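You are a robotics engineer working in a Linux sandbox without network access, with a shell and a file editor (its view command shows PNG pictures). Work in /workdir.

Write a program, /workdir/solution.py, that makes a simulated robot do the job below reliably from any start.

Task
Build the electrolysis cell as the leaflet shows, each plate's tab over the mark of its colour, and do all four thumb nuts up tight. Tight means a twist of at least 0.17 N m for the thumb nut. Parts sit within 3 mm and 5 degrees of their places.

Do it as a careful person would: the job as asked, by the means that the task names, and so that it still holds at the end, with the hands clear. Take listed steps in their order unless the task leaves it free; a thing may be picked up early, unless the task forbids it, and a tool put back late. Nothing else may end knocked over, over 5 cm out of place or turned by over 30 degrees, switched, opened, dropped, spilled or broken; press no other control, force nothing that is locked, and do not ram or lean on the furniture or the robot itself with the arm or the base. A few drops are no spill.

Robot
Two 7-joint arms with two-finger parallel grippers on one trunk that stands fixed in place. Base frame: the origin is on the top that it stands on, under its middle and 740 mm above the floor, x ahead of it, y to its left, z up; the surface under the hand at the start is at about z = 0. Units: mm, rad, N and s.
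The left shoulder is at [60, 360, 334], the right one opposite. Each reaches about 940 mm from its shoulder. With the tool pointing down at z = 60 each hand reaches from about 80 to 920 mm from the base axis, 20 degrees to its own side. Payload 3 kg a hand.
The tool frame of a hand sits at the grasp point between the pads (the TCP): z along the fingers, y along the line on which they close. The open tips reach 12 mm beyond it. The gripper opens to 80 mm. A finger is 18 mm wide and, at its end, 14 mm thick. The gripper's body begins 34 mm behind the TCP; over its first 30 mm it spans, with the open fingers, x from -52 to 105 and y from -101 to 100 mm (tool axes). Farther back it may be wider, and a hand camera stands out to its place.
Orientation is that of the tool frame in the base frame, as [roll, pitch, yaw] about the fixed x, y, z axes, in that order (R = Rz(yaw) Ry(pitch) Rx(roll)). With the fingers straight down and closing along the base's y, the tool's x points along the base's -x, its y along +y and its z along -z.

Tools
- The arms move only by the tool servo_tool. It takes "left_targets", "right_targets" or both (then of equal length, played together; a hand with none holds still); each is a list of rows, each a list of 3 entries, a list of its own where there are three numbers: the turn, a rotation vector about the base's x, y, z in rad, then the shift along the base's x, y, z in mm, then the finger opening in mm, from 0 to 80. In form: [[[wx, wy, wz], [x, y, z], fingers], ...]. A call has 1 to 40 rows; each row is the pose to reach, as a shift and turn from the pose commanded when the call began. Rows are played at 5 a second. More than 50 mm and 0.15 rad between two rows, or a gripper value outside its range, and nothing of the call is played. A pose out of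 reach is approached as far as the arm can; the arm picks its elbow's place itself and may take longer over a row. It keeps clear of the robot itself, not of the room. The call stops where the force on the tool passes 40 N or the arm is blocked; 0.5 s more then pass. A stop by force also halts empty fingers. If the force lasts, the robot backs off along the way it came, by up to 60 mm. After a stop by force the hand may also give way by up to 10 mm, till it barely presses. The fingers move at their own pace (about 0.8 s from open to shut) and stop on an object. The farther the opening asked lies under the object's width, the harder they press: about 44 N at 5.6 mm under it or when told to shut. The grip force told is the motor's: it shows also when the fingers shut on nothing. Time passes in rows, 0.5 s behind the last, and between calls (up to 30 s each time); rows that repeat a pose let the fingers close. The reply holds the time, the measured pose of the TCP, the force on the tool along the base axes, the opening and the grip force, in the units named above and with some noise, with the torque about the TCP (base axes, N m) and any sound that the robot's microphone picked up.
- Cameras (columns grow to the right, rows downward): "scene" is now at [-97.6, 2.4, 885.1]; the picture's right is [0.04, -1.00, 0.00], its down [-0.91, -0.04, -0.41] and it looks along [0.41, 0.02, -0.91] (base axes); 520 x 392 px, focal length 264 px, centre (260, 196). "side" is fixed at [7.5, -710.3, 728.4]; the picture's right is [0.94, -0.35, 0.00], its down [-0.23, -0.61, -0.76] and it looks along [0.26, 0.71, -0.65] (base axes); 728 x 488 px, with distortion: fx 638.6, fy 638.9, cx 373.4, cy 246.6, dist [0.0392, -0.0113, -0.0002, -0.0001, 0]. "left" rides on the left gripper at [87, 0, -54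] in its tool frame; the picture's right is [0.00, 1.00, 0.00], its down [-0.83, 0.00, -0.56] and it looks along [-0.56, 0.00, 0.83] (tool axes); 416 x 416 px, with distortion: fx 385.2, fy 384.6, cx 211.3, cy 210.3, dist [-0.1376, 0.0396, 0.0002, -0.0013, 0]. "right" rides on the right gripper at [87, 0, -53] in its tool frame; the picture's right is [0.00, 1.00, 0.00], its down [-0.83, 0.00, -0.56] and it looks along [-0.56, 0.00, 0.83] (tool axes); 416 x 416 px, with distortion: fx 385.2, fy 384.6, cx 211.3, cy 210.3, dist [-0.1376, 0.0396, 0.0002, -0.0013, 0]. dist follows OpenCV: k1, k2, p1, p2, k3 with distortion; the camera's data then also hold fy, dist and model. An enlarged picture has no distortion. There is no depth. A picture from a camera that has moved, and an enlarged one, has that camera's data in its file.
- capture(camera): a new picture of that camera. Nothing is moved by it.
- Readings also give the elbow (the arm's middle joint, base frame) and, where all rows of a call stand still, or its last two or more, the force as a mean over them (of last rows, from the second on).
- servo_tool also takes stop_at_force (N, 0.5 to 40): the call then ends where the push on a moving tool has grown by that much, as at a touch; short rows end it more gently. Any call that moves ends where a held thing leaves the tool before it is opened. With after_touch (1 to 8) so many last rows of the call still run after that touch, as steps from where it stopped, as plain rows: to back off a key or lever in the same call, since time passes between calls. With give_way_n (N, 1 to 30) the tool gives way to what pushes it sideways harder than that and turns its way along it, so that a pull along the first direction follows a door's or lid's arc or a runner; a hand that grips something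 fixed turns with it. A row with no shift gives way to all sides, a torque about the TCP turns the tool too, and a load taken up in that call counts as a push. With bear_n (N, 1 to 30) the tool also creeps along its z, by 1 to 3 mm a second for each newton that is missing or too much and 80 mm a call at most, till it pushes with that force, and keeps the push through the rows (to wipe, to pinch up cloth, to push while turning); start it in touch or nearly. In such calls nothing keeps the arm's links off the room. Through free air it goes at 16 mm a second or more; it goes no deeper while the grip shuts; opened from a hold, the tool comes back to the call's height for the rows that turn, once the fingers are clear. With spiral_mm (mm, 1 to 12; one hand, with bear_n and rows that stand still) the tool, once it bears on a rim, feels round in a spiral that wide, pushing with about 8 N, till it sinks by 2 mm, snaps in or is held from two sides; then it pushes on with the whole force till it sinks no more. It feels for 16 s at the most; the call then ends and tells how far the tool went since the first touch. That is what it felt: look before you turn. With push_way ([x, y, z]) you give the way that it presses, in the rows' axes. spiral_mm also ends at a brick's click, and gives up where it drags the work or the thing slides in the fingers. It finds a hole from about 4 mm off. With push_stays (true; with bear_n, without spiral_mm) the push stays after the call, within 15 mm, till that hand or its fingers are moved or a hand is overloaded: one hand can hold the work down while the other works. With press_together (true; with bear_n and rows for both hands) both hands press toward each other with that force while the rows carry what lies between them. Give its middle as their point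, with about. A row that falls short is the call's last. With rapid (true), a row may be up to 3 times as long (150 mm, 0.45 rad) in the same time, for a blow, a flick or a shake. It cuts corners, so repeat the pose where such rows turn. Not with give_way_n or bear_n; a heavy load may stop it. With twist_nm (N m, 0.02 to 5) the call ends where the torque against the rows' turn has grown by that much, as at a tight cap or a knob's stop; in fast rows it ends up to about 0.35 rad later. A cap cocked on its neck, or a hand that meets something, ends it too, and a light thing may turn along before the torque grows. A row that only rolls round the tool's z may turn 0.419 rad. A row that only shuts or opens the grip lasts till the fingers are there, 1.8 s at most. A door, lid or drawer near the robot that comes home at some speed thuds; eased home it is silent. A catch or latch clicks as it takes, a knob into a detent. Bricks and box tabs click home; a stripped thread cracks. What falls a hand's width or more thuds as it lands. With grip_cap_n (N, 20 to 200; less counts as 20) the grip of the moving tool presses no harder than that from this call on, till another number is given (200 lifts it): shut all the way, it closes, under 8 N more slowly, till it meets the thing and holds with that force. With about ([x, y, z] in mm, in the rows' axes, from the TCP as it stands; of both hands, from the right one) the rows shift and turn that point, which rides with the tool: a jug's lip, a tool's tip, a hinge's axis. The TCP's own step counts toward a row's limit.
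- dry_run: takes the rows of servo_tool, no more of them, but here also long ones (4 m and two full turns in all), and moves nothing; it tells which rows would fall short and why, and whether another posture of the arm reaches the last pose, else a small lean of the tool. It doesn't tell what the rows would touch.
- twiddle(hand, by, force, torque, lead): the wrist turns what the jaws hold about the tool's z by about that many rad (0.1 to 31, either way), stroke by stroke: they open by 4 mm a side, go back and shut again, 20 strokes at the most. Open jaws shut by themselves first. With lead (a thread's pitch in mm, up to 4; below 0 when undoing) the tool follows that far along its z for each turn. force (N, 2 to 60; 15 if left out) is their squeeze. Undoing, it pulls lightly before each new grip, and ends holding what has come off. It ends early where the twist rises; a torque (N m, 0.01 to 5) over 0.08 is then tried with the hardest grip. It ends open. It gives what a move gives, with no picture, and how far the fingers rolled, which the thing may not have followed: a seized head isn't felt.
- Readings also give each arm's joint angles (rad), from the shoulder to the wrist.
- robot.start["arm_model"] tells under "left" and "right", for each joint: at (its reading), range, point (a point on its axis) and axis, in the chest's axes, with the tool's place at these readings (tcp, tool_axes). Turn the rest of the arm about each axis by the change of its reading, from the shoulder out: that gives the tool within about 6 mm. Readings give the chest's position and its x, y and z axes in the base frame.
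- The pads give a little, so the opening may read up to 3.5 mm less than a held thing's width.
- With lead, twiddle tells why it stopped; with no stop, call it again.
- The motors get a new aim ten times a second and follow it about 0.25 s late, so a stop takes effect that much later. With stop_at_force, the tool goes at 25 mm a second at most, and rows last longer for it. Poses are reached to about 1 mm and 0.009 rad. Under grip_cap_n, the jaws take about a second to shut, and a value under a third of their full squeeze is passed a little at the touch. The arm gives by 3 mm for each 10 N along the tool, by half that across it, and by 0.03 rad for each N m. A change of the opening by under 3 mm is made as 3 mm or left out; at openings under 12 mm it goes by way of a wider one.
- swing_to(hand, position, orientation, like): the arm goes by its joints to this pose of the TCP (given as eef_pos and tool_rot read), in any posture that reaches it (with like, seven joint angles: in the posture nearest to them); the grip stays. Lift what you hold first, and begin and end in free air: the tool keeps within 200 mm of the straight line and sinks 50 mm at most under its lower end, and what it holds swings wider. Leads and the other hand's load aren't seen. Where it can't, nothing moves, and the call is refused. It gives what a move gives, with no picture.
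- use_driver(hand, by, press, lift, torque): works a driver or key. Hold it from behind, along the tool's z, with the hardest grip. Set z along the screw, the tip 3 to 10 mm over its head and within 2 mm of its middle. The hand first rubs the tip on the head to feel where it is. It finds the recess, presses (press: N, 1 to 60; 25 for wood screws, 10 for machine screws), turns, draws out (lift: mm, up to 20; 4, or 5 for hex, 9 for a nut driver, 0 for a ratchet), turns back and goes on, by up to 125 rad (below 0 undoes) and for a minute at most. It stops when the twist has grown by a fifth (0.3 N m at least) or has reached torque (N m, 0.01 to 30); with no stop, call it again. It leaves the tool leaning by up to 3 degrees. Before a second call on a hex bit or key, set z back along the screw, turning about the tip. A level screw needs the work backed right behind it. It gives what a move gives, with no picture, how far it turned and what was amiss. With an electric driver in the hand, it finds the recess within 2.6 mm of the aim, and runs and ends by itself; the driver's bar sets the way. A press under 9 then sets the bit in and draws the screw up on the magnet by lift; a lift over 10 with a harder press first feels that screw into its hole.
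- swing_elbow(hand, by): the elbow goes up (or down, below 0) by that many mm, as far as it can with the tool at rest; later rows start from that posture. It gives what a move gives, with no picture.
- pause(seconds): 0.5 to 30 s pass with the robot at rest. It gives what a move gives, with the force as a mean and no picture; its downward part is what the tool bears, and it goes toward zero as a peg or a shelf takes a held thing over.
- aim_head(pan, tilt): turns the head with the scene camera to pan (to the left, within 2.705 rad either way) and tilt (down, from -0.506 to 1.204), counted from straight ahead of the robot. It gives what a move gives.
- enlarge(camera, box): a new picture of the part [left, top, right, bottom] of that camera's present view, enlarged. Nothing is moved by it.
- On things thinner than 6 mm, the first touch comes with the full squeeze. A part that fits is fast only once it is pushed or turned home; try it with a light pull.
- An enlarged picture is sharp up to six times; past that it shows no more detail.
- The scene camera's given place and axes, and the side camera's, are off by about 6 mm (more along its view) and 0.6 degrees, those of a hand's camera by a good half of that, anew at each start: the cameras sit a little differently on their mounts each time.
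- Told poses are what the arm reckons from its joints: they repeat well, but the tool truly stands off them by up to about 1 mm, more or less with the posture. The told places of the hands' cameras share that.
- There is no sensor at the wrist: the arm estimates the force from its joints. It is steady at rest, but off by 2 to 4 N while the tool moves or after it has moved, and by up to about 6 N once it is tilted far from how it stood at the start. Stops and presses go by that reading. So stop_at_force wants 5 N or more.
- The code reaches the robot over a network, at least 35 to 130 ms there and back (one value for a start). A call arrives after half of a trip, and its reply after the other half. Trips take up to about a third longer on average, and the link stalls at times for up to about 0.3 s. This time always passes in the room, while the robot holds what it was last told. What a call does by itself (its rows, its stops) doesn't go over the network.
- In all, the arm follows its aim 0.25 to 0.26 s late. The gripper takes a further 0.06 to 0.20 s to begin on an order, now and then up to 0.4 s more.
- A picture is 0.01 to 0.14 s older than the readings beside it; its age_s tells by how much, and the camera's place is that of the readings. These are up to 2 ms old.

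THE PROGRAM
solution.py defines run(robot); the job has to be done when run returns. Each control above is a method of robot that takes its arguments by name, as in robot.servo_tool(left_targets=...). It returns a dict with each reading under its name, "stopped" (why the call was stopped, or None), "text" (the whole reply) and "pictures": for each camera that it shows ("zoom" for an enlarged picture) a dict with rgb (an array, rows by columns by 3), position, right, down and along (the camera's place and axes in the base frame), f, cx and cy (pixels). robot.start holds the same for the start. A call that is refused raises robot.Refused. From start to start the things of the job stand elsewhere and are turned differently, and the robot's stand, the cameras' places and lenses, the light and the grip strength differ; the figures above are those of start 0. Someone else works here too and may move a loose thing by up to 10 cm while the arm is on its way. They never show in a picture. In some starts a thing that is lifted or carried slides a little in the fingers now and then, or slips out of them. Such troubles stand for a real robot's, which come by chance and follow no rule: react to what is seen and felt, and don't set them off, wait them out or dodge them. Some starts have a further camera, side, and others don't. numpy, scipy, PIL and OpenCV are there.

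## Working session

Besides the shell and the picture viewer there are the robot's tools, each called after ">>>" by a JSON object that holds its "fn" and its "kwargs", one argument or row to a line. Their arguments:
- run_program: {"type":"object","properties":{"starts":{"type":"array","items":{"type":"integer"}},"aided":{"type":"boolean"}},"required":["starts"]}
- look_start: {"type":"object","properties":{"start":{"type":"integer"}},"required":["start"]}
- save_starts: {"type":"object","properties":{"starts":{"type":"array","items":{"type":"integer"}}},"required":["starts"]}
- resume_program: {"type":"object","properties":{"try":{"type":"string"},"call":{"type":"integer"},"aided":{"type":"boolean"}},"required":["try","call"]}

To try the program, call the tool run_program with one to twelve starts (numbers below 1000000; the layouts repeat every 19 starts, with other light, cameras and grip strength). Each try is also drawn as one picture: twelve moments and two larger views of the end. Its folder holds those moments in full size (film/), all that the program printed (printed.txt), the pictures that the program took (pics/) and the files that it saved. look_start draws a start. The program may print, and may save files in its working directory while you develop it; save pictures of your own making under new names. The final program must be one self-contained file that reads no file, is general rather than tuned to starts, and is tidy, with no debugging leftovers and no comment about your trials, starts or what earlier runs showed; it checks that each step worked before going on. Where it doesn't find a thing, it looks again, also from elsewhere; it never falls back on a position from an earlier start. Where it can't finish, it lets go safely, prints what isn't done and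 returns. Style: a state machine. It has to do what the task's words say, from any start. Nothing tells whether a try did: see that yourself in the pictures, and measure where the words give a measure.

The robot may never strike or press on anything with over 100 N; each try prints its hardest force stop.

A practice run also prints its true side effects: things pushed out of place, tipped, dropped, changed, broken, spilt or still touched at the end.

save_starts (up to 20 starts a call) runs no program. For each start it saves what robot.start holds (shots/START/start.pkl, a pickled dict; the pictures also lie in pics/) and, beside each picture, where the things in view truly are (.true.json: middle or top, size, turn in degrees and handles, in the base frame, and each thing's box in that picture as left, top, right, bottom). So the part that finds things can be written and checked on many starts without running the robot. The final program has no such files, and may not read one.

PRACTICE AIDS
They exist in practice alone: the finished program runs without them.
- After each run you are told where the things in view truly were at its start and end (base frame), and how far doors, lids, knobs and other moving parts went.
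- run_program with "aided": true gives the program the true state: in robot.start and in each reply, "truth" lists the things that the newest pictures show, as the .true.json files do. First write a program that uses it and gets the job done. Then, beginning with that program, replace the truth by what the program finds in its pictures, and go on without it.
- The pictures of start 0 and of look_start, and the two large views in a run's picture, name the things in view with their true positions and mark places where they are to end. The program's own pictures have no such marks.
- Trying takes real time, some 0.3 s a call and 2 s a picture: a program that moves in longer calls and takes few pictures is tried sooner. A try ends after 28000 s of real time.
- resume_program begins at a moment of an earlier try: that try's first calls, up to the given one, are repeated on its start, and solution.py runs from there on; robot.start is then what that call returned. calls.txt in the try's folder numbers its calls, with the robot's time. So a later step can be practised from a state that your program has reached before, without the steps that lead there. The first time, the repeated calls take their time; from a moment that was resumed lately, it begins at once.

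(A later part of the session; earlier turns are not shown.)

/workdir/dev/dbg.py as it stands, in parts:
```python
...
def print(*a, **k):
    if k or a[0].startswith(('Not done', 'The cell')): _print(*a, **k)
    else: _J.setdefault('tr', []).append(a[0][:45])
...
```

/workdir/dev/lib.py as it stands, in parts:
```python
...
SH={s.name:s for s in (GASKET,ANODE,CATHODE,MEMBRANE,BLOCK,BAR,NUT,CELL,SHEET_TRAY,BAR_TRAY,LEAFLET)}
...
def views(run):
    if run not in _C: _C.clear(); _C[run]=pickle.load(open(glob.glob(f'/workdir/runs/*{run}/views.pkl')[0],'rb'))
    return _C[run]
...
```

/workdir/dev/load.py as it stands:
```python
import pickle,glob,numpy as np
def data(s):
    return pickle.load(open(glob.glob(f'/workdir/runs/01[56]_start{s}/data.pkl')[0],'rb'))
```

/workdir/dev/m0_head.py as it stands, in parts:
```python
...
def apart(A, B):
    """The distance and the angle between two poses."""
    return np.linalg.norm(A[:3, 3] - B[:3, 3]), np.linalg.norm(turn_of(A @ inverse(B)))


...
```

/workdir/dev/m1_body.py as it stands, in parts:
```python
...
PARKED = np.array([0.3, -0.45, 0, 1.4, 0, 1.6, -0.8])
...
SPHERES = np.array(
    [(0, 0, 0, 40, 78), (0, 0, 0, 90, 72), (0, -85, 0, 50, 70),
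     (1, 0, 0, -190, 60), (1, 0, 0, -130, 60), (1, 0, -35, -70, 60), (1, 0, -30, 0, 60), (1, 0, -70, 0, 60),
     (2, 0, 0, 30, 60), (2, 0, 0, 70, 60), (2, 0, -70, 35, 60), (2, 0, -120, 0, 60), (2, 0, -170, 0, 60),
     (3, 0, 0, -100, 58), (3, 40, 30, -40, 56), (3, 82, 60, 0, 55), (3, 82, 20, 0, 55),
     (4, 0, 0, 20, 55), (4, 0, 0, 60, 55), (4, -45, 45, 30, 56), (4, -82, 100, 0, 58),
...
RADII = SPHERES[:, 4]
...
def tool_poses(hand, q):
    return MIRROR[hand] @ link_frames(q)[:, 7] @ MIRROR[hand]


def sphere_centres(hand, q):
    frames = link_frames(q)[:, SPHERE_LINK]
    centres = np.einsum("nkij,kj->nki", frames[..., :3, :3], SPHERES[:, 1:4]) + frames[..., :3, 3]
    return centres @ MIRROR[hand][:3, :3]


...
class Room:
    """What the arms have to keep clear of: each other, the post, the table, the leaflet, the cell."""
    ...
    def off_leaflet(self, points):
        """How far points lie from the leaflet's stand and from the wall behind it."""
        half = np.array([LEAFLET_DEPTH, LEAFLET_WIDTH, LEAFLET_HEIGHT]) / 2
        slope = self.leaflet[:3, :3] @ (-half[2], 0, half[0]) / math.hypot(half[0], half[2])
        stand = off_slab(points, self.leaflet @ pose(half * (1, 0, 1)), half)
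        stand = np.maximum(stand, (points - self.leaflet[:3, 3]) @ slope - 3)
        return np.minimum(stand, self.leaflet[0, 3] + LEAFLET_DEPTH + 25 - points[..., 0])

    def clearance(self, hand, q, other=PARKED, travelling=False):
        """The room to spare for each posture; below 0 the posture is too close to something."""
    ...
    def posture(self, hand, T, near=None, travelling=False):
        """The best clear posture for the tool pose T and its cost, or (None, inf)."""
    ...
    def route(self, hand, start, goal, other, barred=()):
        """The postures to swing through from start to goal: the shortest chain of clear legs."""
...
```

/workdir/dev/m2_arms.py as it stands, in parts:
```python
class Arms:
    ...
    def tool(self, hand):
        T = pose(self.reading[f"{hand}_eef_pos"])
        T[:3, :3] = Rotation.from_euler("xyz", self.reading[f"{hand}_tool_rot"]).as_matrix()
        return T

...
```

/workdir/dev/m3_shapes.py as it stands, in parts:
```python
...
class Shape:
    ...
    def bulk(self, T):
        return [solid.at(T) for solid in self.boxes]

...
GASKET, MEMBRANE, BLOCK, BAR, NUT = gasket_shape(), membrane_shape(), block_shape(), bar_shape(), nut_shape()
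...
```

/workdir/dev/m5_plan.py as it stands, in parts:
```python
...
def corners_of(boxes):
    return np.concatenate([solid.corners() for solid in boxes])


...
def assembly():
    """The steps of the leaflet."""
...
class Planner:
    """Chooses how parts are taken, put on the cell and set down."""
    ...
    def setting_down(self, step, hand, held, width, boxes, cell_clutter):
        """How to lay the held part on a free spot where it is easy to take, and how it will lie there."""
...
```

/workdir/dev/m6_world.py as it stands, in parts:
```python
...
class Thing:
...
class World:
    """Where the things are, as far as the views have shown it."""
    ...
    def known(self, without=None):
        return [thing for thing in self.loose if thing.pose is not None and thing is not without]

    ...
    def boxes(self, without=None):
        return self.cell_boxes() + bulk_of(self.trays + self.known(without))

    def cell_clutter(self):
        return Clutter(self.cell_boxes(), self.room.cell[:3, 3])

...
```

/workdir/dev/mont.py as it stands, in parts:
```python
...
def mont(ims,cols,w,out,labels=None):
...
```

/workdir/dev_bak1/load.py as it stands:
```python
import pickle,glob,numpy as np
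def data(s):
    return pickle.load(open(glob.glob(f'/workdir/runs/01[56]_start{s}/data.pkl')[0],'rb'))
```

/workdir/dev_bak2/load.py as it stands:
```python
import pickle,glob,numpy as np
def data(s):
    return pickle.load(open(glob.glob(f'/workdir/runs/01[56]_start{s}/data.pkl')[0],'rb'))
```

View /workdir/v/a.png

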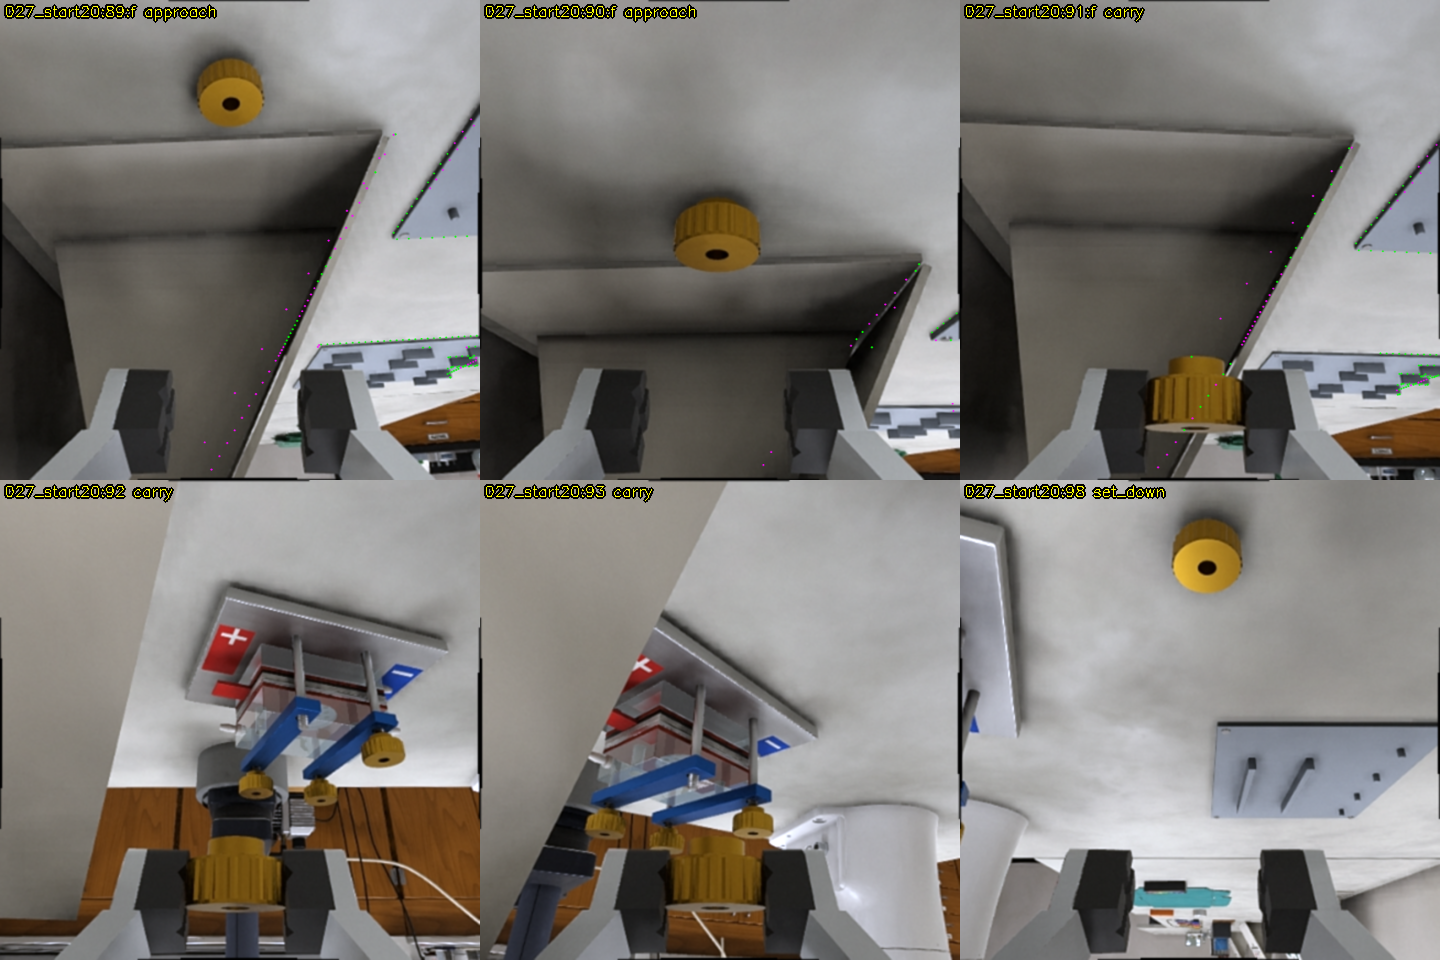

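```bash
cd /workdir/dev; cat >> lib.py <<'E'
def world_at(run,i):
    d=views(run)[i]; room=Room(); room.cell=d['cell']; W=World(room)
    for t,(n,T) in zip(W.trays+[W.leaflet],d['fixtures']): t.pose=T
    room.leaflet=W.leaflet.pose
    W.loose=[Thing(SH[n],T) for n,T in d['loose']]; W.built=[Thing(SH[n],T) for n,T in d['built']]
    part=None
    if d['part'] and d['part'][1] is not None: part=min([t for t in W.known() if t.shape.name==d['part'][0]],key=lambda t:apart(t.pose,d['part'][1])[0])
    return d,room,W,part,assembly()[min(11,len(W.built))]
E
cat > t22.py <<'E'
from lib import *
d,room,W,part,step=world_at('027_start20',91); h='right'
q0,_=room.posture(h,d['tool']); print(q0, room.leaflet[:3,3], [t for t in d['truth'] if t['name']=='leaflet'])
P=Planner(room,lambda hh:q0 if hh==h else PARKED); room.load=corners_of(NUT.bulk(d['held']))
R,ly=P.setting_down(step,h,d['held'],24,W.boxes(part),W.cell_clutter()); print(R.tool[:3,3],R.high)
stops=room.route(h,q0,R.high,PARKED)
for a,b in zip([q0]+stops,stops):
    q=np.linspace(a,b,16); c=sphere_centres(h,q); off=room.off_leaflet(c)-RADII
    print(b.round(2)); print(np.c_[tool_poses(h,q)[:,:3,3],off.min(1),off.argmin(1),room.clearance(h,q,travelling=True)].round())
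print(SPHERES[29:])
E
python3 t22.py
```

```text
[-0.41  0.41  0.48  2.18  0.47  0.67 -1.99] [537.14 -30.14   0.01] [{'name': 'leaflet', 'centre': [630.0, -30.0, 133.0], 'size': [420.0, 193.0, 265.0], 'yaw': -89.0, 'tilt': 0, 'foot_top_z': [0.0, 265.0]}]
[332.37  -0.03  16.18] [ 0.27  0.28  0.55  2.33  0.25  0.91 -2.51]
[ 0.23  0.07  0.58  2.29  0.33  1.14 -2.52]
[[ 611. -275.  126.   22.   34.  -41.]
 [ 600. -247.  133.   -8.   35.  -33.]
 [ 588. -220.  140.  -17.   35.  -42.]
 [ 574. -194.  147.   -3.   35.  -43.]
 [ 559. -170.  154.   14.   35.  -27.]
 [ 543. -147.  160.   26.   32.  -11.]
 [ 525. -125.  167.   37.   32.    8.]
 [ 506. -105.  173.   50.   32.   25.]
 [ 486.  -86.  179.   64.   32.   39.]
 [ 466.  -69.  184.   79.   32.   54.]
 [ 444.  -53.  190.   95.   32.   70.]
 [ 423.  -39.  196.  112.   32.   87.]
 [ 400.  -27.  201.  131.   32.  106.]
 [ 378.  -17.  206.  150.   32.  118.]
 [ 355.   -7.  211.  170.   32.  123.]
 [ 332.   -0.  216.  190.   32.  118.]]
[ 0.27  0.28  0.55  2.33  0.25  0.91 -2.51]
[[332.  -0. 216. 190.  32. 118.]
 [333.   0. 210. 186.  32. 113.]
 [334.   0. 204. 182.  32. 109.]
 [334.   0. 198. 178.  32. 104.]
 [335.   0. 192. 174.  32. 100.]
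 [335.   0. 186. 171.  32.  95.]
 [335.   1. 180. 167.  32.  91.]
 [335.   1. 174. 163.  32.  87.]
 [335.   1. 168. 160.  32.  81.]
 [335.   1. 162. 156.  32.  75.]
 [335.   0. 156. 153.  32.  69.]
 [335.   0. 150. 150.  32.  63.]
 [334.   0. 144. 146.  32.  57.]
 [334.   0. 138. 143.  32.  51.]
 [333.   0. 132. 140.  32.  45.]
 [332.  -0. 126. 137.  32.  39.]]
[[   6.   88.  -10.    0.   48.]
 [   7.    0.    0. -140.   47.]
 [   7.    0.  -65. -122.   28.]
 [   7.   87.    0.  -54.   22.]
 [   7.   55.    0.  -75.   22.]
 [   7.  -20.    0.  -70.   32.]
 [   7.    0.  -68.  -66.   33.]
 [   7.    0.  -68.  -80.   33.]
 [   7.    0.  -34.  -66.   33.]
 [   7.    0.  -34.  -80.   33.]
 [   7.    0.    0.  -66.   33.]
 [   7.    0.    0.  -80.   33.]
 [   7.    0.   34.  -66.   33.]
 [   7.    0.   34.  -80.   33.]
 [   7.    0.   68.  -66.   33.]
 [   7.    0.   68.  -80.   33.]]
```

```bash
cd /workdir/dev; cat > ends.py <<'E'
import sys,glob,cv2
from mont import mont
ims=[];lab=[]
for r in sys.argv[1:]:
  for d in sorted(glob.glob(f'/workdir/runs/{r}*')):
    f=sorted(glob.glob(d+'/film/*.png'))
    a,b=cv2.imread(f[1]),cv2.imread(f[-1]); h,w=a.shape[:2]; c=lambda im: im[int(h*.17):int(h*.72),int(w*.25):int(w*.75)]
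    ims.append(cv2.hconcat([c(a),c(b)])); lab.append(d.split('/')[-1])
mont(ims,3,520,'/workdir/v/a.png',lab)
E
cat mont.py; python3 ends.py 025 027
```

```text
import sys,cv2,numpy as np
def mont(ims,cols,w,out,labels=None):
    T=[]
    for i,im in enumerate(ims):
        im=cv2.resize(im,(w,int(round(im.shape[0]*w/im.shape[1]))),interpolation=cv2.INTER_AREA if w<im.shape[1] else cv2.INTER_CUBIC)
        if labels: cv2.putText(im,str(labels[i]),(4,16),0,0.5,(0,0,0),3);cv2.putText(im,str(labels[i]),(4,16),0,0.5,(0,255,255),1)
        T.append(im)
    h=max(t.shape[0] for t in T)
    T=[np.pad(t,((0,h-t.shape[0]),(0,0),(0,0))) for t in T]
    while len(T)%cols: T.append(T[0]*0)
    cv2.imwrite(out,np.vstack([np.hstack(T[i:i+cols]) for i in range(0,len(T),cols)]))
if __name__=='__main__':
    f=sys.argv[4:]
    mont([cv2.imread(x) for x in f],int(sys.argv[2]),int(sys.argv[3]),'/workdir/v/'+sys.argv[1]+'.png',[x.split('/')[-1][:-4] for x in f])
```

View /workdir/v/a.png

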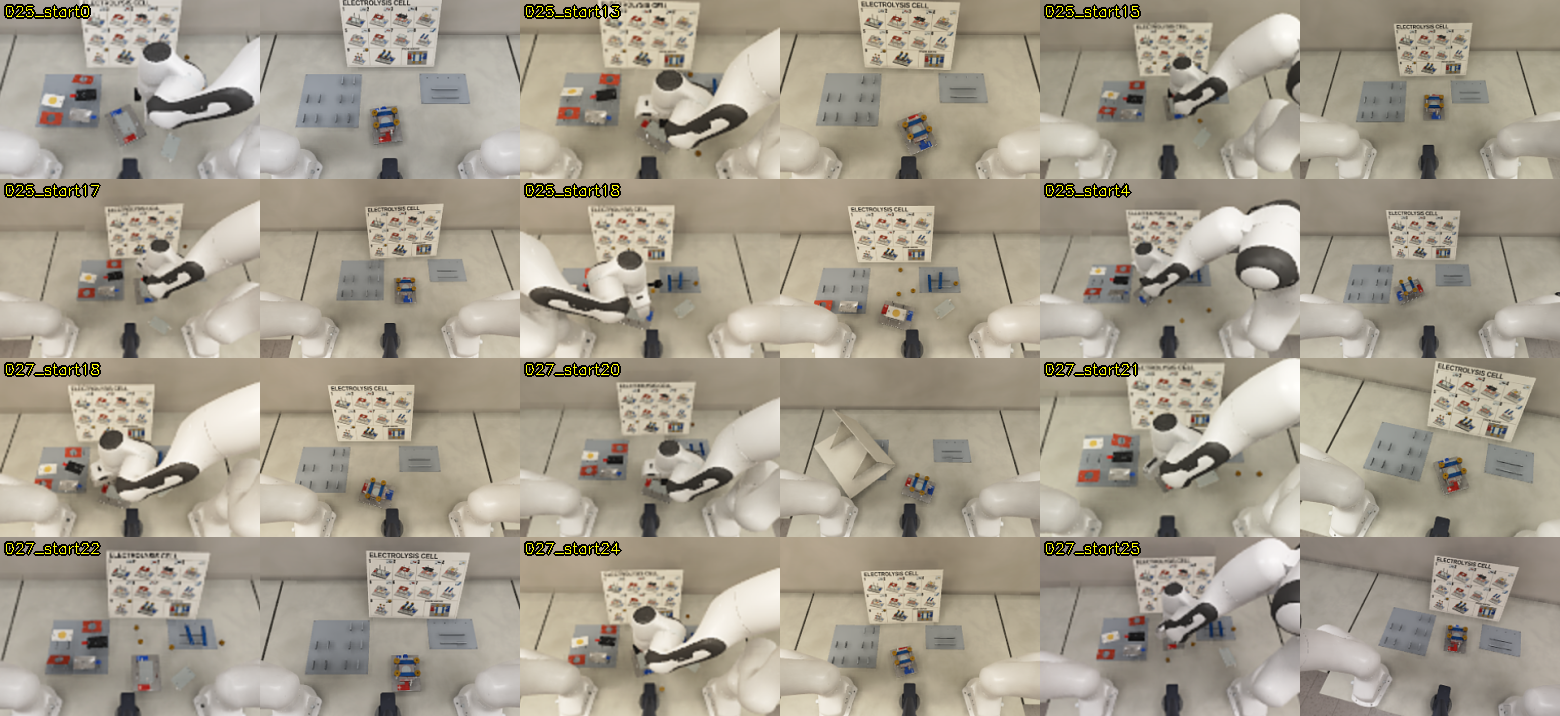

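```bash
cd /workdir/dev; wc -l m*.py; cat m0_head.py m1_body.py
```

```text
    87 m0_head.py
   273 m1_body.py
   143 m2_arms.py
   309 m3_shapes.py
   288 m4_sight.py
   342 m5_plan.py
   260 m6_world.py
   548 m7_job.py
    14 mont.py
  2264 total
"""Builds the electrolysis cell: five sheets, the top block, two clamp bars and four thumb nuts.

The head camera finds things roughly. The hand cameras, calibrated on the cell's coloured marks,
fit edge models of the parts before each grip, in the grip, and after each part is put on.
Lengths are in mm, angles in rad; a pose is a 4 x 4 matrix in the base frame.
"""
import copy
import heapq
import itertools
import math
from dataclasses import dataclass, field, replace
from enum import Enum, auto

import cv2
import numpy as np
from scipy.spatial.transform import Rotation

HANDS = ("left", "right")
OTHER = {"left": "right", "right": "left"}


class Trouble(Exception):
    """A step did not work out; the state machine decides what to try next."""


class Refusal(Trouble):
    """The robot refused a call and did not move."""


# ---------------------------------------------------------------- poses

def pose(shift=(0, 0, 0), turn=(0, 0, 0)):
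    """The pose with this position and rotation vector."""
    T = np.eye(4)
    T[:3, :3] = Rotation.from_rotvec(np.array(turn, float)).as_matrix()
    T[:3, 3] = shift
    return T


def flat(x, y, z, yaw):
    return pose((x, y, z), (0, 0, yaw))


def moved(T, shift):
    """T shifted along the base axes."""
    return pose(shift) @ T


def inverse(T):
    return np.linalg.inv(T)


def carry(T, points):
    return np.asarray(points, float) @ T[:3, :3].T + T[:3, 3]


def turn_of(R):
    return Rotation.from_matrix(R[:3, :3]).as_rotvec()


def euler_of(T):
    """Roll, pitch and yaw."""
    return [math.atan2(T[2, 1], T[2, 2]), math.atan2(-T[2, 0], math.hypot(T[0, 0], T[1, 0])), yaw_of(T)]


def yaw_of(T):
    return math.atan2(T[1, 0], T[0, 0])


def tilt_of(T):
    return math.acos(min(1.0, abs(T[2, 2])))


def apart(A, B):
    """The distance and the angle between two poses."""
    return np.linalg.norm(A[:3, 3] - B[:3, 3]), np.linalg.norm(turn_of(A @ inverse(B)))


def between(A, B, share):
    T = pose(turn=share * turn_of(B @ inverse(A))) @ A
    T[:3, 3] = A[:3, 3] + share * (B[:3, 3] - A[:3, 3])
    return T


DOWN = pose(turn=(math.pi, 0, 0))
HALF_TURN = pose(turn=(0, 0, math.pi))


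# ---------------------------------------------------------------- the arms
# The right arm is modelled; the left one is its mirror image.

LINKS = ((0, 333, 0), (0, 0, -1), (0, 316, 1), (82.5, 0, 1), (-82.5, 384, -1), (0, 0, 1), (88, 0, 1))
FOOT = np.array([60.0, -360.0, 1.0])
TOOL_LENGTH = 207.0
JOINT_SIGN = np.array([1, 1, 1, -1, 1, -1, 1.0])
JOINT_ZERO = np.array([0, 0, 0, 0, 0, math.pi, math.pi])
JOINT_LOW = np.array([-2.86, -1.725, -2.86, 0.11, -2.86, -0.57, -3.645])
JOINT_HIGH = np.array([2.86, 1.725, 2.86, 3.035, 2.86, 3.12, 2.075])
MIRROR = {"right": np.eye(4), "left": np.diag([1.0, -1, 1, 1])}
PARKED = np.array([0.3, -0.45, 0, 1.4, 0, 1.6, -0.8])

# Spheres that cover an arm: link, centre in the link's frame, radius.
SPHERES = np.array(
    [(0, 0, 0, 40, 78), (0, 0, 0, 90, 72), (0, -85, 0, 50, 70),
     (1, 0, 0, -190, 60), (1, 0, 0, -130, 60), (1, 0, -35, -70, 60), (1, 0, -30, 0, 60), (1, 0, -70, 0, 60),
     (2, 0, 0, 30, 60), (2, 0, 0, 70, 60), (2, 0, -70, 35, 60), (2, 0, -120, 0, 60), (2, 0, -170, 0, 60),
     (3, 0, 0, -100, 58), (3, 40, 30, -40, 56), (3, 82, 60, 0, 55), (3, 82, 20, 0, 55),
     (4, 0, 0, 20, 55), (4, 0, 0, 60, 55), (4, -45, 45, 30, 56), (4, -82, 100, 0, 58),
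     (5, 0, 0, -230, 58), (5, 0, 35, -180, 50), (5, 0, 75, -130, 32), (5, 0, 82, -80, 34),
     (5, 0, 50, 0, 52), (5, 0, 70, 0, 50), (6, 0, 0, 0, 52), (6, 88, 32, 0, 48), (6, 88, -10, 0, 48),
     (7, 0, 0, -140, 47), (7, 0, -65, -122, 28), (7, 87, 0, -54, 22), (7, 55, 0, -75, 22), (7, -20, 0, -70, 32)]
    + [(7, 0, y, z, 33) for y in (-68, -34, 0, 34, 68) for z in (-66, -80)], float)
SPHERE_LINK = SPHERES[:, 0].astype(int)
RADII = SPHERES[:, 4]
UPPER, LOWER = SPHERE_LINK <= 2, SPHERE_LINK >= 5
MOVING = SPHERE_LINK >= 3
# The post that carries the head leans back from the origin.
POST = np.array([(-8, 0, 20, 48), (-5, 0, 60, 30)] + [(-25 - 0.17 * z, 0, z, 30) for z in range(100, 900, 40)], float)
BODY_MARGIN = 31.0
FINGERTIPS = np.array([(x, y, 12.0) for x in (-48, 48) for y in (-56, 56)])


def link_step(i, angle):
    a, d, sin_twist = LINKS[i]
    cos_twist = 1 - abs(sin_twist)
    c, s = np.cos(angle), np.sin(angle)
    zero = np.zeros_like(c)
    rows = [[c, -s, zero, zero + a],
            [s * cos_twist, c * cos_twist, zero - sin_twist, zero - d * sin_twist],
            [s * sin_twist, c * sin_twist, zero + cos_twist, zero + d * cos_twist],
            [zero, zero, zero, zero + 1]]
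    return np.moveaxis(np.array(rows), -1, 0)


def link_frames(q):
    """The right arm's eight frames, the last one at the TCP, for each row of joint angles."""
    q = np.atleast_2d(q) * JOINT_SIGN + JOINT_ZERO
    frames = [np.tile(pose(FOOT), (len(q), 1, 1))]
    for i in range(7):
        frames.append(frames[-1] @ link_step(i, q[:, i]))
    frames[7][:, :3, 3] += TOOL_LENGTH * frames[7][:, :3, 2]
    return np.stack(frames, 1)


def tool_poses(hand, q):
    return MIRROR[hand] @ link_frames(q)[:, 7] @ MIRROR[hand]


def sphere_centres(hand, q):
    frames = link_frames(q)[:, SPHERE_LINK]
    centres = np.einsum("nkij,kj->nki", frames[..., :3, :3], SPHERES[:, 1:4]) + frames[..., :3, 3]
    return centres @ MIRROR[hand][:3, :3]


def postures(hand, T):
    """Joint angles that give the tool pose T, in closed form for a sweep of the last joint."""
    T = MIRROR[hand] @ T @ MIRROR[hand]
    q7 = np.linspace(JOINT_LOW[6], JOINT_HIGH[6], 150) + JOINT_ZERO[6]
    R6 = T[:3, :3] @ link_step(6, q7)[:, :3, :3].transpose(0, 2, 1)
    to_shoulder = FOOT + (0, 0, 333) - (T[:3, 3] - TOOL_LENGTH * T[:3, 2] - 88 * R6[:, :, 0])
    upper, fore = math.hypot(82.5, 316), math.hypot(82.5, 384)
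    cos_elbow = (upper ** 2 + fore ** 2 - (to_shoulder ** 2).sum(1)) / (2 * upper * fore)
    q4 = np.arccos(np.clip(cos_elbow, -1, 1)) - math.pi - math.atan2(82.5, 316) - math.atan2(82.5, 384)
    vx = 82.5 - 82.5 * np.cos(q4) - 316 * np.sin(q4)
    vy = 82.5 * np.sin(q4) - 316 * np.cos(q4) - 384
    v6 = np.einsum("nij,ni->nj", R6, to_shoulder)
    good = np.flatnonzero((abs(cos_elbow) < 0.995) & (abs(v6[:, 2]) < abs(vx)))
    q5 = np.arcsin(v6[good, 2] / vx[good])
    q5 = np.concatenate([q5, math.pi - q5])
    q4, q7, R6, vx, vy, v6 = (a[np.tile(good, 2)] for a in (q4, q7, R6, vx, vy, v6))
    q6 = np.arctan2(vy, vx * np.cos(q5)) - np.arctan2(v6[:, 1], v6[:, 0])
    R3 = R6 @ (link_step(3, q4) @ link_step(4, q5) @ link_step(5, q6))[:, :3, :3].transpose(0, 2, 1)
    q = np.concatenate([
        np.stack([np.arctan2(s * R3[:, 1, 2], s * R3[:, 0, 2]), s * np.arccos(np.clip(R3[:, 2, 2], -1, 1)),
                  np.arctan2(s * R3[:, 2, 1], -s * R3[:, 2, 0]), q4, q5, q6, q7], 1) for s in (1, -1)])
    middle = (JOINT_LOW + JOINT_HIGH) / 2
    q = ((q - JOINT_ZERO) * JOINT_SIGN - middle + math.pi) % math.tau - math.pi + middle
    return q[((q > JOINT_LOW) & (q < JOINT_HIGH)).all(1) & (abs(q[:, 2]) < 2.0)]


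def follow(hand, q, goal):
    """The postures along a straight move from q to the pose goal, or None if it falls short."""
    start = link_frames(q)[0, 7]
    goal = MIRROR[hand] @ goal @ MIRROR[hand]
    distance, angle = apart(start, goal)
    steps = max(1, math.ceil(distance / 25), math.ceil(angle / 0.15))
    path, q = [], np.array(q, float)
    for step in range(1, steps + 1):
        aim = between(start, goal, step / steps)
        for _ in range(12):
            frames = link_frames(q)[0]
            tool = frames[7]
            error = np.r_[aim[:3, 3] - tool[:3, 3], 300 * turn_of(aim[:3, :3] @ tool[:3, :3].T)]
            if np.linalg.norm(error) < 0.5:
                break
            axes = frames[1:, :3, 2] * JOINT_SIGN[:, None]
            J = np.c_[np.cross(axes, tool[:3, 3] - frames[1:, :3, 3]), 300 * axes].T
            for _ in range(2):
                change = J.T @ np.linalg.solve(J @ J.T + 25 * np.eye(6), error)
                J = J * ~(((q >= JOINT_HIGH) & (change > 0)) | ((q <= JOINT_LOW) & (change < 0)))
            q = np.clip(q + change, JOINT_LOW, JOINT_HIGH)
        else:
            return None
        path.append(q)


def gaps(centres, radii, others, other_radii):
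    """The least gap between two sets of spheres, for each posture."""
    squares = ((centres ** 2).sum(-1)[..., None] + (others ** 2).sum(-1)[..., None, :]
               - 2 * centres @ np.swapaxes(others, -1, -2))
    return (np.sqrt(np.maximum(squares, 0)) - radii[:, None] - other_radii).min((1, 2))


def off_slab(points, T, half):
    """How far points lie outside a box with the pose T and these half sizes."""
    d = abs((points - T[:3, 3]) @ T[:3, :3]) - half
    return np.linalg.norm(np.maximum(d, 0), axis=-1) + np.minimum(d.max(-1), 0)


LEAFLET_DEPTH, LEAFLET_WIDTH, LEAFLET_HEIGHT = 193.0, 420.0, 265.0
TABLE_MIDDLE = np.array([330.0, 0, 0])


class Room:
    """What the arms have to keep clear of: each other, the post, the table, the leaflet, the cell."""

    def __init__(self):
        self.leaflet = None
        self.cell = None
        self.load = np.zeros((0, 3))    # the corners of a carried part, in the tool's frame

    def off_leaflet(self, points):
        """How far points lie from the leaflet's stand and from the wall behind it."""
        half = np.array([LEAFLET_DEPTH, LEAFLET_WIDTH, LEAFLET_HEIGHT]) / 2
        slope = self.leaflet[:3, :3] @ (-half[2], 0, half[0]) / math.hypot(half[0], half[2])
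        stand = off_slab(points, self.leaflet @ pose(half * (1, 0, 1)), half)
        stand = np.maximum(stand, (points - self.leaflet[:3, 3]) @ slope - 3)
        return np.minimum(stand, self.leaflet[0, 3] + LEAFLET_DEPTH + 25 - points[..., 0])

    def clearance(self, hand, q, other=PARKED, travelling=False):
        """The room to spare for each posture; below 0 the posture is too close to something."""
        centres = sphere_centres(hand, q)
        moving, radii = centres[:, MOVING], RADII[MOVING]
        spare = [gaps(centres[:, LOWER], RADII[LOWER], centres[:, UPPER], RADII[UPPER]) - BODY_MARGIN,
                 gaps(moving, radii, sphere_centres(OTHER[hand], other)[0], RADII) - BODY_MARGIN,
                 gaps(moving, radii, POST[:, :3], POST[:, 3]) - BODY_MARGIN]
        arm = SPHERE_LINK[MOVING] < 7
        spare.append((moving[:, arm, 2] - radii[arm]).min(1) - 50)
        if travelling:
            tools = tool_poses(hand, q)
            tips = np.r_[FINGERTIPS, self.load] @ tools[:, :3, :3].transpose(0, 2, 1) + tools[:, None, :3, 3]
            moving, radii = np.concatenate([moving, tips], 1), np.r_[radii, np.zeros(tips.shape[1])]
            spare.append((moving[..., 2] - radii).min(1) - 55)
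            if self.cell is not None:
                body = off_slab(moving, self.cell @ pose((0, 0, 45)), np.array([75, 55, 45])) - radii
                spare.append(body.min(1) - 12)
        if self.leaflet is not None:
            spare.append((self.off_leaflet(moving) - radii).min(1) - (25 if travelling else 6))
        return np.min(spare, 0)

    def posture(self, hand, T, near=None, travelling=False):
        """The best clear posture for the tool pose T and its cost, or (None, inf)."""
        q = postures(hand, T)
        q = q[abs(q[:, 4]) < 1.9]
        if len(q) == 0:
            return None, math.inf
        spare = self.clearance(hand, q, travelling=travelling)
        slack = np.minimum(q - JOINT_LOW, JOINT_HIGH - q)
        cost = (np.maximum(0, 1 - slack / (0.3, 0.3, 0.3, 0.12, 0.3, 0.3, 0.45)) ** 2).sum(1) * 2
        cost += 2.5 * np.maximum(0, 1 - spare / 25) + 0.25 * q[:, 2] ** 2 + 0.4 * q[:, 4] ** 2
        if near is not None:
            cost += 0.12 * abs(q - near).sum(1)
        cost[spare < 0] = math.inf
        best = cost.argmin()
        return (q[best], cost[best]) if cost[best] < math.inf else (None, math.inf)

    def glide(self, hand, q, goal, travelling=False):
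        """The posture after a straight move from q to the goal, or None if that is not clear."""
        path = follow(hand, q, goal)
        if path is None:
            return None
        spare = self.clearance(hand, np.r_[[q], path], travelling=travelling)
        return path[-1] if spare.min() > min(0, spare[0]) - 3 else None

    def above(self, hand, q, height):
        """The posture higher up from which the tool can glide to where it is at q, or None."""
        tool = tool_poses(hand, q)[0]
        inward = (TABLE_MIDDLE - tool[:3, 3]) * (1, 1, 0)
        inward /= np.linalg.norm(inward) + 1e-6
        for up, aside in ((1, 0), (1, 0.5), (0.6, 0), (0.6, 0.6), (0.3, 0.3)):
            high = self.glide(hand, q, moved(tool, height * (aside * inward + (0, 0, up))))
            if high is not None:
                return high
        return None

    def roll_range(self, hand, q):
        """How far the tool can roll back and forth about its z by the last joint alone."""
        reaches = []
        for way in (-1, 1):
            angles = np.arange(1, 30) * 0.2
            sweep = q + np.outer(angles * way * MIRROR[hand][1, 1], np.eye(7)[6])
            clear = (self.clearance(hand, sweep) > 0) & (sweep[:, 6] > JOINT_LOW[6] + 0.4) & (sweep[:, 6] < JOINT_HIGH[6] - 0.4)
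            reaches.append(0.2 * np.argmin(clear))
        return reaches

    def leg_clear(self, hand, a, b, other):
        """Whether the joints can go straight from a to b, no closer to anything than at the ends."""
        q = np.linspace(a, b, 3 + int(abs(b - a).max() / 0.06))
        tools = tool_poses(hand, q)[:, :3, 3]
        chord = np.linspace(tools[0], tools[-1], 30)
        if np.linalg.norm(tools[:, None] - chord, axis=2).min(1).max() > 160:
            return False
        if tools[:, 2].min() < min(tools[0, 2], tools[-1, 2]) - 35:
            return False
        spare = self.clearance(hand, q, other, travelling=True)
        return spare.min() >= min(0, spare[0], spare[-1]) - 1.5

    def waypoints(self, hand, ends, scattered):
        """Postures that a way between the ends may lead through: above them, over the table, or at random."""
        stops, chance = [], np.random.default_rng(0)
        for end in ends:
            tool = tool_poses(hand, end)[0]
            outward = tool[:3, 3] - MIRROR[hand][:3, :3] @ FOOT
            outward *= (1, 1, 0) / np.linalg.norm(outward[:2])
            for out, up in ((0, 90), (90, 70), (-70, 130)):
                path = follow(hand, end, moved(tool, out * outward + (0, 0, up)))
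                if path is not None:
                    stops.append(path[-1])
            stops += [np.array([q1, -0.15, 0, 2.2, 0, 1.1, end[6]]) for q1 in (-1.2, -0.5, 0.1, 0.6, 1.0)]
            for spread in (0.2, 0.5) * scattered:
                near = np.clip(chance.normal(end, spread, (40, 7)), JOINT_LOW + 0.1, JOINT_HIGH - 0.1)
                stops += list(near[np.argsort(-self.clearance(hand, near, travelling=True))[:15]])
        return np.array(stops)

    def route(self, hand, start, goal, other, barred=()):
        """The postures to swing through from start to goal: the shortest chain of clear legs."""
        def usable_leg(a, b):
            refused = any(abs(a - first).max() < 0.1 and abs(b - last).max() < 0.1 for first, last in barred)
            return not refused and self.leg_clear(hand, a, b, other)

        if usable_leg(start, goal):
            return [goal]
        for scattered in (False, True):
            stops = self.waypoints(hand, (start, goal), scattered)
            stops = np.r_[[start, goal], stops[self.clearance(hand, stops, other, travelling=True) > 5]]
            length = abs(stops[:, None] - stops).max(2) + 0.2 * abs(stops[:, None] - stops).sum(2) + 0.8
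            frontier, seen = [(0.0, 0.0, [0])], set()
            while frontier:
                _, so_far, chain = heapq.heappop(frontier)
                last = chain[-1]
                if last in seen or (len(chain) > 1 and not usable_leg(stops[chain[-2]], stops[last])):
                    continue
                if last == 1:
                    return list(stops[chain[1:]])
                seen.add(last)
                for n in set(range(len(stops))) - seen:
                    further = so_far + length[last, n]
                    heapq.heappush(frontier, (further + length[n, 1] * (n != 1), further, chain + [n]))
        raise Trouble(f"the {hand} arm has no clear way")
```

```bash
cd /workdir/dev; cat m2_arms.py; cat t22.py; cat lib.py
```

```text
class Arms:
    """The robot's controls, in terms of poses."""

    def __init__(self, robot, room):
        self.robot, self.room, self.reading = robot, room, robot.start
        self.opening = {hand: 80.0 for hand in HANDS}
        self.aim = {hand: self.tool(hand) for hand in HANDS}

    def call(self, control, **arguments):
        try:
            reply = getattr(self.robot, control)(**arguments)
        except self.robot.Refused as refusal:
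            raise Refusal(f"{control} was refused: {refusal}") from refusal
        if "left_eef_pos" in reply:
            self.reading = reply
        return reply

    def tool(self, hand):
        T = pose(self.reading[f"{hand}_eef_pos"])
        T[:3, :3] = Rotation.from_euler("xyz", self.reading[f"{hand}_tool_rot"]).as_matrix()
        return T

    def joints(self, hand):
        return np.array(self.reading[f"{hand}_joint angles"], float)

    def width(self, hand):
        return self.reading[f"{hand}_gripper_width"]

    def squeezing(self, hand):
        """Whether the fingers are shut on something."""
        return self.width(hand) > self.opening[hand] + 4

    def drive(self, hand, control, goal, arguments):
        """Calls a control that moves the hand, and keeps track of the pose that the arm is told to hold."""
        reply = self.call(control, **arguments)
        tool, stopped = self.tool(hand), reply["stopped"]
        arrived = goal is not None and stopped is None and apart(tool, goal)[0] < 2.5
        self.aim[hand] = between(goal, tool, 0.3) if arrived else tool
        if "left the tool" in (stopped or ""):
            raise Trouble("the part slipped out of the fingers")
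        return stopped

    def play(self, hand, rows, goal=None, **options):
        """Plays rows that lead to the goal; tells why they were stopped, or None."""
        return self.drive(hand, "servo_tool", goal, {f"{hand}_targets": rows, **options})

    def rows(self, hand, goal, step=45.0):
        """The rows of a straight move from the present pose."""
        tool = self.aim[hand]
        shift, turn = goal[:3, 3] - tool[:3, 3], turn_of(goal @ inverse(tool))
        count = min(38, max(1, math.ceil(np.linalg.norm(shift) / step), math.ceil(np.linalg.norm(turn) / 0.14)))
        return [[(turn * n / count).tolist(), (shift * n / count).tolist(), self.opening[hand]]
                for n in range(1, count + 1)]

    def still(self, hand, count):
        return [[[0, 0, 0], [0, 0, 0], self.opening[hand]]] * count

    def slide(self, hand, goal, step=45.0, **options):
        """Moves straight toward the goal; tells what stopped the move, or None."""
        return self.play(hand, self.rows(hand, goal, step), goal, **options)

    def move(self, hand, goal, step=45.0, **options):
        """Moves straight to the goal through what should be free air."""
        stopped = self.slide(hand, goal, step, **options)
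        if stopped or apart(self.tool(hand), goal)[0] > 6:
            raise Trouble(f"the {hand} hand did not get where it should: {stopped or 'it fell short'}")

    def settle(self, hand, goal, tolerance):
        """Corrects the tool's pose until it is that near the goal, as far as the arm allows."""
        for _ in range(4):
            distance, angle = apart(self.tool(hand), goal)
            if distance < tolerance and angle < tolerance / 50:
                break
            self.move(hand, goal)

    def roll(self, hand, angle, sink=0.0, step=0.4, **options):
        """Turns the upright tool clockwise, as seen from above, and lowers it meanwhile."""
        count = math.ceil(abs(angle) / step)
        rows = [[[0, 0, -angle * n / count], [0, 0, -sink * n / count], self.opening[hand]] for n in range(1, count + 1)]
        stopped = self.play(hand, rows, moved(self.aim[hand] @ flat(0, 0, 0, angle), (0, 0, -sink)), **options)
        if stopped:
            raise Trouble(f"the {hand} wrist was stopped in its turn: {stopped}")

    def fingers(self, hand, opening, **options):
        self.opening[hand] = float(np.clip(opening, 0, 80))
        self.play(hand, self.still(hand, 1), self.aim[hand], **options)

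    def swing(self, hand, q):
        T = tool_poses(hand, q)[0]
        stopped = self.drive(hand, "swing_to", None, dict(
            hand=hand, position=T[:3, 3].tolist(), orientation=euler_of(T), like=q.tolist()))
        if stopped:
            raise Trouble(f"the {hand} arm was stopped on its way: {stopped}")

    def travel(self, hand, q):
        """Brings the arm to a posture through free air."""
        goal, barred = tool_poses(hand, q)[0], []
        distance, angle = apart(self.tool(hand), goal)
        end = self.room.glide(hand, self.joints(hand), goal, travelling=True) if distance < 200 and angle < 0.8 else None
        if end is not None and abs(end - q).max() < 0.25:
            return self.move(hand, goal)
        while len(barred) < 5:
            for stop in self.room.route(hand, self.joints(hand), q, self.joints(OTHER[hand]), barred):
                try:
                    self.swing(hand, stop)
                except Refusal:
                    barred.append((self.joints(hand), stop))
                    break
            else:
                return
        raise Trouble(f"the {hand} arm finds no way")

    def rise(self, hand, height=130.0):
        """Lifts the tool out of whatever it is among, toward that height."""
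        missing = height - self.tool(hand)[2, 3]
        if missing > 40:
            self.slide(hand, moved(self.tool(hand), (0, 0, 35)), step=12)
            missing -= 35
        q = self.room.above(hand, self.joints(hand), missing) if missing > 10 else None
        if q is not None:
            self.slide(hand, tool_poses(hand, q)[0], step=30)

    def park(self, hands=HANDS):
        for hand in hands:
            if apart(self.tool(hand), tool_poses(hand, PARKED)[0])[0] > 15:
                self.rise(hand)
                self.travel(hand, PARKED)

    def engage(self, hand, q):
        """Brings one arm to a posture, with the other one out of its way."""
        self.park([OTHER[hand]])
        self.travel(hand, q)

    def retreat(self, reach, distance):
        """Draws the tool back the way it came, and on upward."""
        hand, high = reach.hand, tool_poses(reach.hand, reach.high)[0]
        self.move(hand, moved(self.aim[hand], -distance * reach.way), step=12)
        if apart(self.tool(hand), high)[1] < 0.3:
            self.slide(hand, high, step=30)
        else:
            self.rise(hand, high[2, 3])
from lib import *
d,room,W,part,step=world_at('027_start20',91); h='right'
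q0,_=room.posture(h,d['tool']); print(q0, room.leaflet[:3,3], [t for t in d['truth'] if t['name']=='leaflet'])
P=Planner(room,lambda hh:q0 if hh==h else PARKED); room.load=corners_of(NUT.bulk(d['held']))
R,ly=P.setting_down(step,h,d['held'],24,W.boxes(part),W.cell_clutter()); print(R.tool[:3,3],R.high)
stops=room.route(h,q0,R.high,PARKED)
for a,b in zip([q0]+stops,stops):
    q=np.linspace(a,b,16); c=sphere_centres(h,q); off=room.off_leaflet(c)-RADII
    print(b.round(2)); print(np.c_[tool_poses(h,q)[:,:3,3],off.min(1),off.argmin(1),room.clearance(h,q,travelling=True)].round())
print(SPHERES[29:])
import sys,glob,pickle; sys.path.insert(0,'/workdir/dev')
from load import *
from mont import mont
for _f in ('m0_head','m1_body','m2_arms','m3_shapes','m4_sight','m5_plan','m6_world','m7_job'):
    exec(compile(open(f'/workdir/dev/{_f}.py').read(),_f,'exec'))
np.set_printoptions(precision=2,suppress=True,linewidth=200)
NAMES={'cell gasket':GASKET,'anode plate':ANODE,'cathode plate':CATHODE,'membrane frame':MEMBRANE,'top cell block':BLOCK,'clamp bar':BAR,'thumb nut':NUT,'cell base':CELL}
SH={s.name:s for s in (GASKET,ANODE,CATHODE,MEMBRANE,BLOCK,BAR,NUT,CELL,SHEET_TRAY,BAR_TRAY,LEAFLET)}
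def tpose(t):
    T=flat(*t['centre'],math.radians(t['yaw'])); n=t['name']
    if 'anode' in n: T=T@flat(12,0,0,math.pi)
    if 'cathode' in n: T=T@flat(-12,0,0,0)
    if 'bar' in n: T=T@flat(0,0,0,math.pi/2)
    if 'base' in n: T[2,3]=0
    if n=='leaflet': T=T@flat(0,-96.5,-133,math.pi/2)
    return T
def fingers_at(tool,w): return [box((-12,12),(s*(w/2-2),s*(w/2+32)),(-34,14)).at(tool) for s in(-1,1)]
def draw(v,items,k=2,blocks=()):
    im=cv2.resize(np.uint8(np.clip(v.rgb[:,:,::-1],0,255)),None,fx=k,fy=k,interpolation=cv2.INTER_CUBIC)
    for sh,T in items:
        if T is None: continue
        p,n,o,w,q=match(sh,T,v,2.0,blocks)
        for u,g in zip(v.project(carry(T,p)),q/(1+o**4)):
            cv2.circle(im,tuple(int(x) for x in np.round(((u+.5)*k-.5)*8)),9,(0,255,0) if g>.4 else (255,0,255),-1,cv2.LINE_AA,3)
    return im
_C={}
def views(run):
    if run not in _C: _C.clear(); _C[run]=pickle.load(open(glob.glob(f'/workdir/runs/*{run}/views.pkl')[0],'rb'))
    return _C[run]
def view(run,i):
    d=views(run)[i]; v=View.__new__(View); v.camera=Camera(); v.camera.mount=d['mount']
    v.rgb=np.float32(d['rgb']); v.told,v.focal,v.centre,v.grain,v.layers=d['told'],d['focal'],d['centre'],d['grain'],{}
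    v.known=np.unpackbits(d['known'])[:v.rgb.shape[0]*v.rgb.shape[1]].reshape(v.rgb.shape[:2])>0
    v.blocks=fingers_at(d['tool'],d['width']); v.d=d
    return v
def world_at(run,i):
    d=views(run)[i]; room=Room(); room.cell=d['cell']; W=World(room)
    for t,(n,T) in zip(W.trays+[W.leaflet],d['fixtures']): t.pose=T
    room.leaflet=W.leaflet.pose
    W.loose=[Thing(SH[n],T) for n,T in d['loose']]; W.built=[Thing(SH[n],T) for n,T in d['built']]
    part=None
    if d['part'] and d['part'][1] is not None: part=min([t for t in W.known() if t.shape.name==d['part'][0]],key=lambda t:apart(t.pose,d['part'][1])[0])
    return d,room,W,part,assembly()[min(11,len(W.built))]
```

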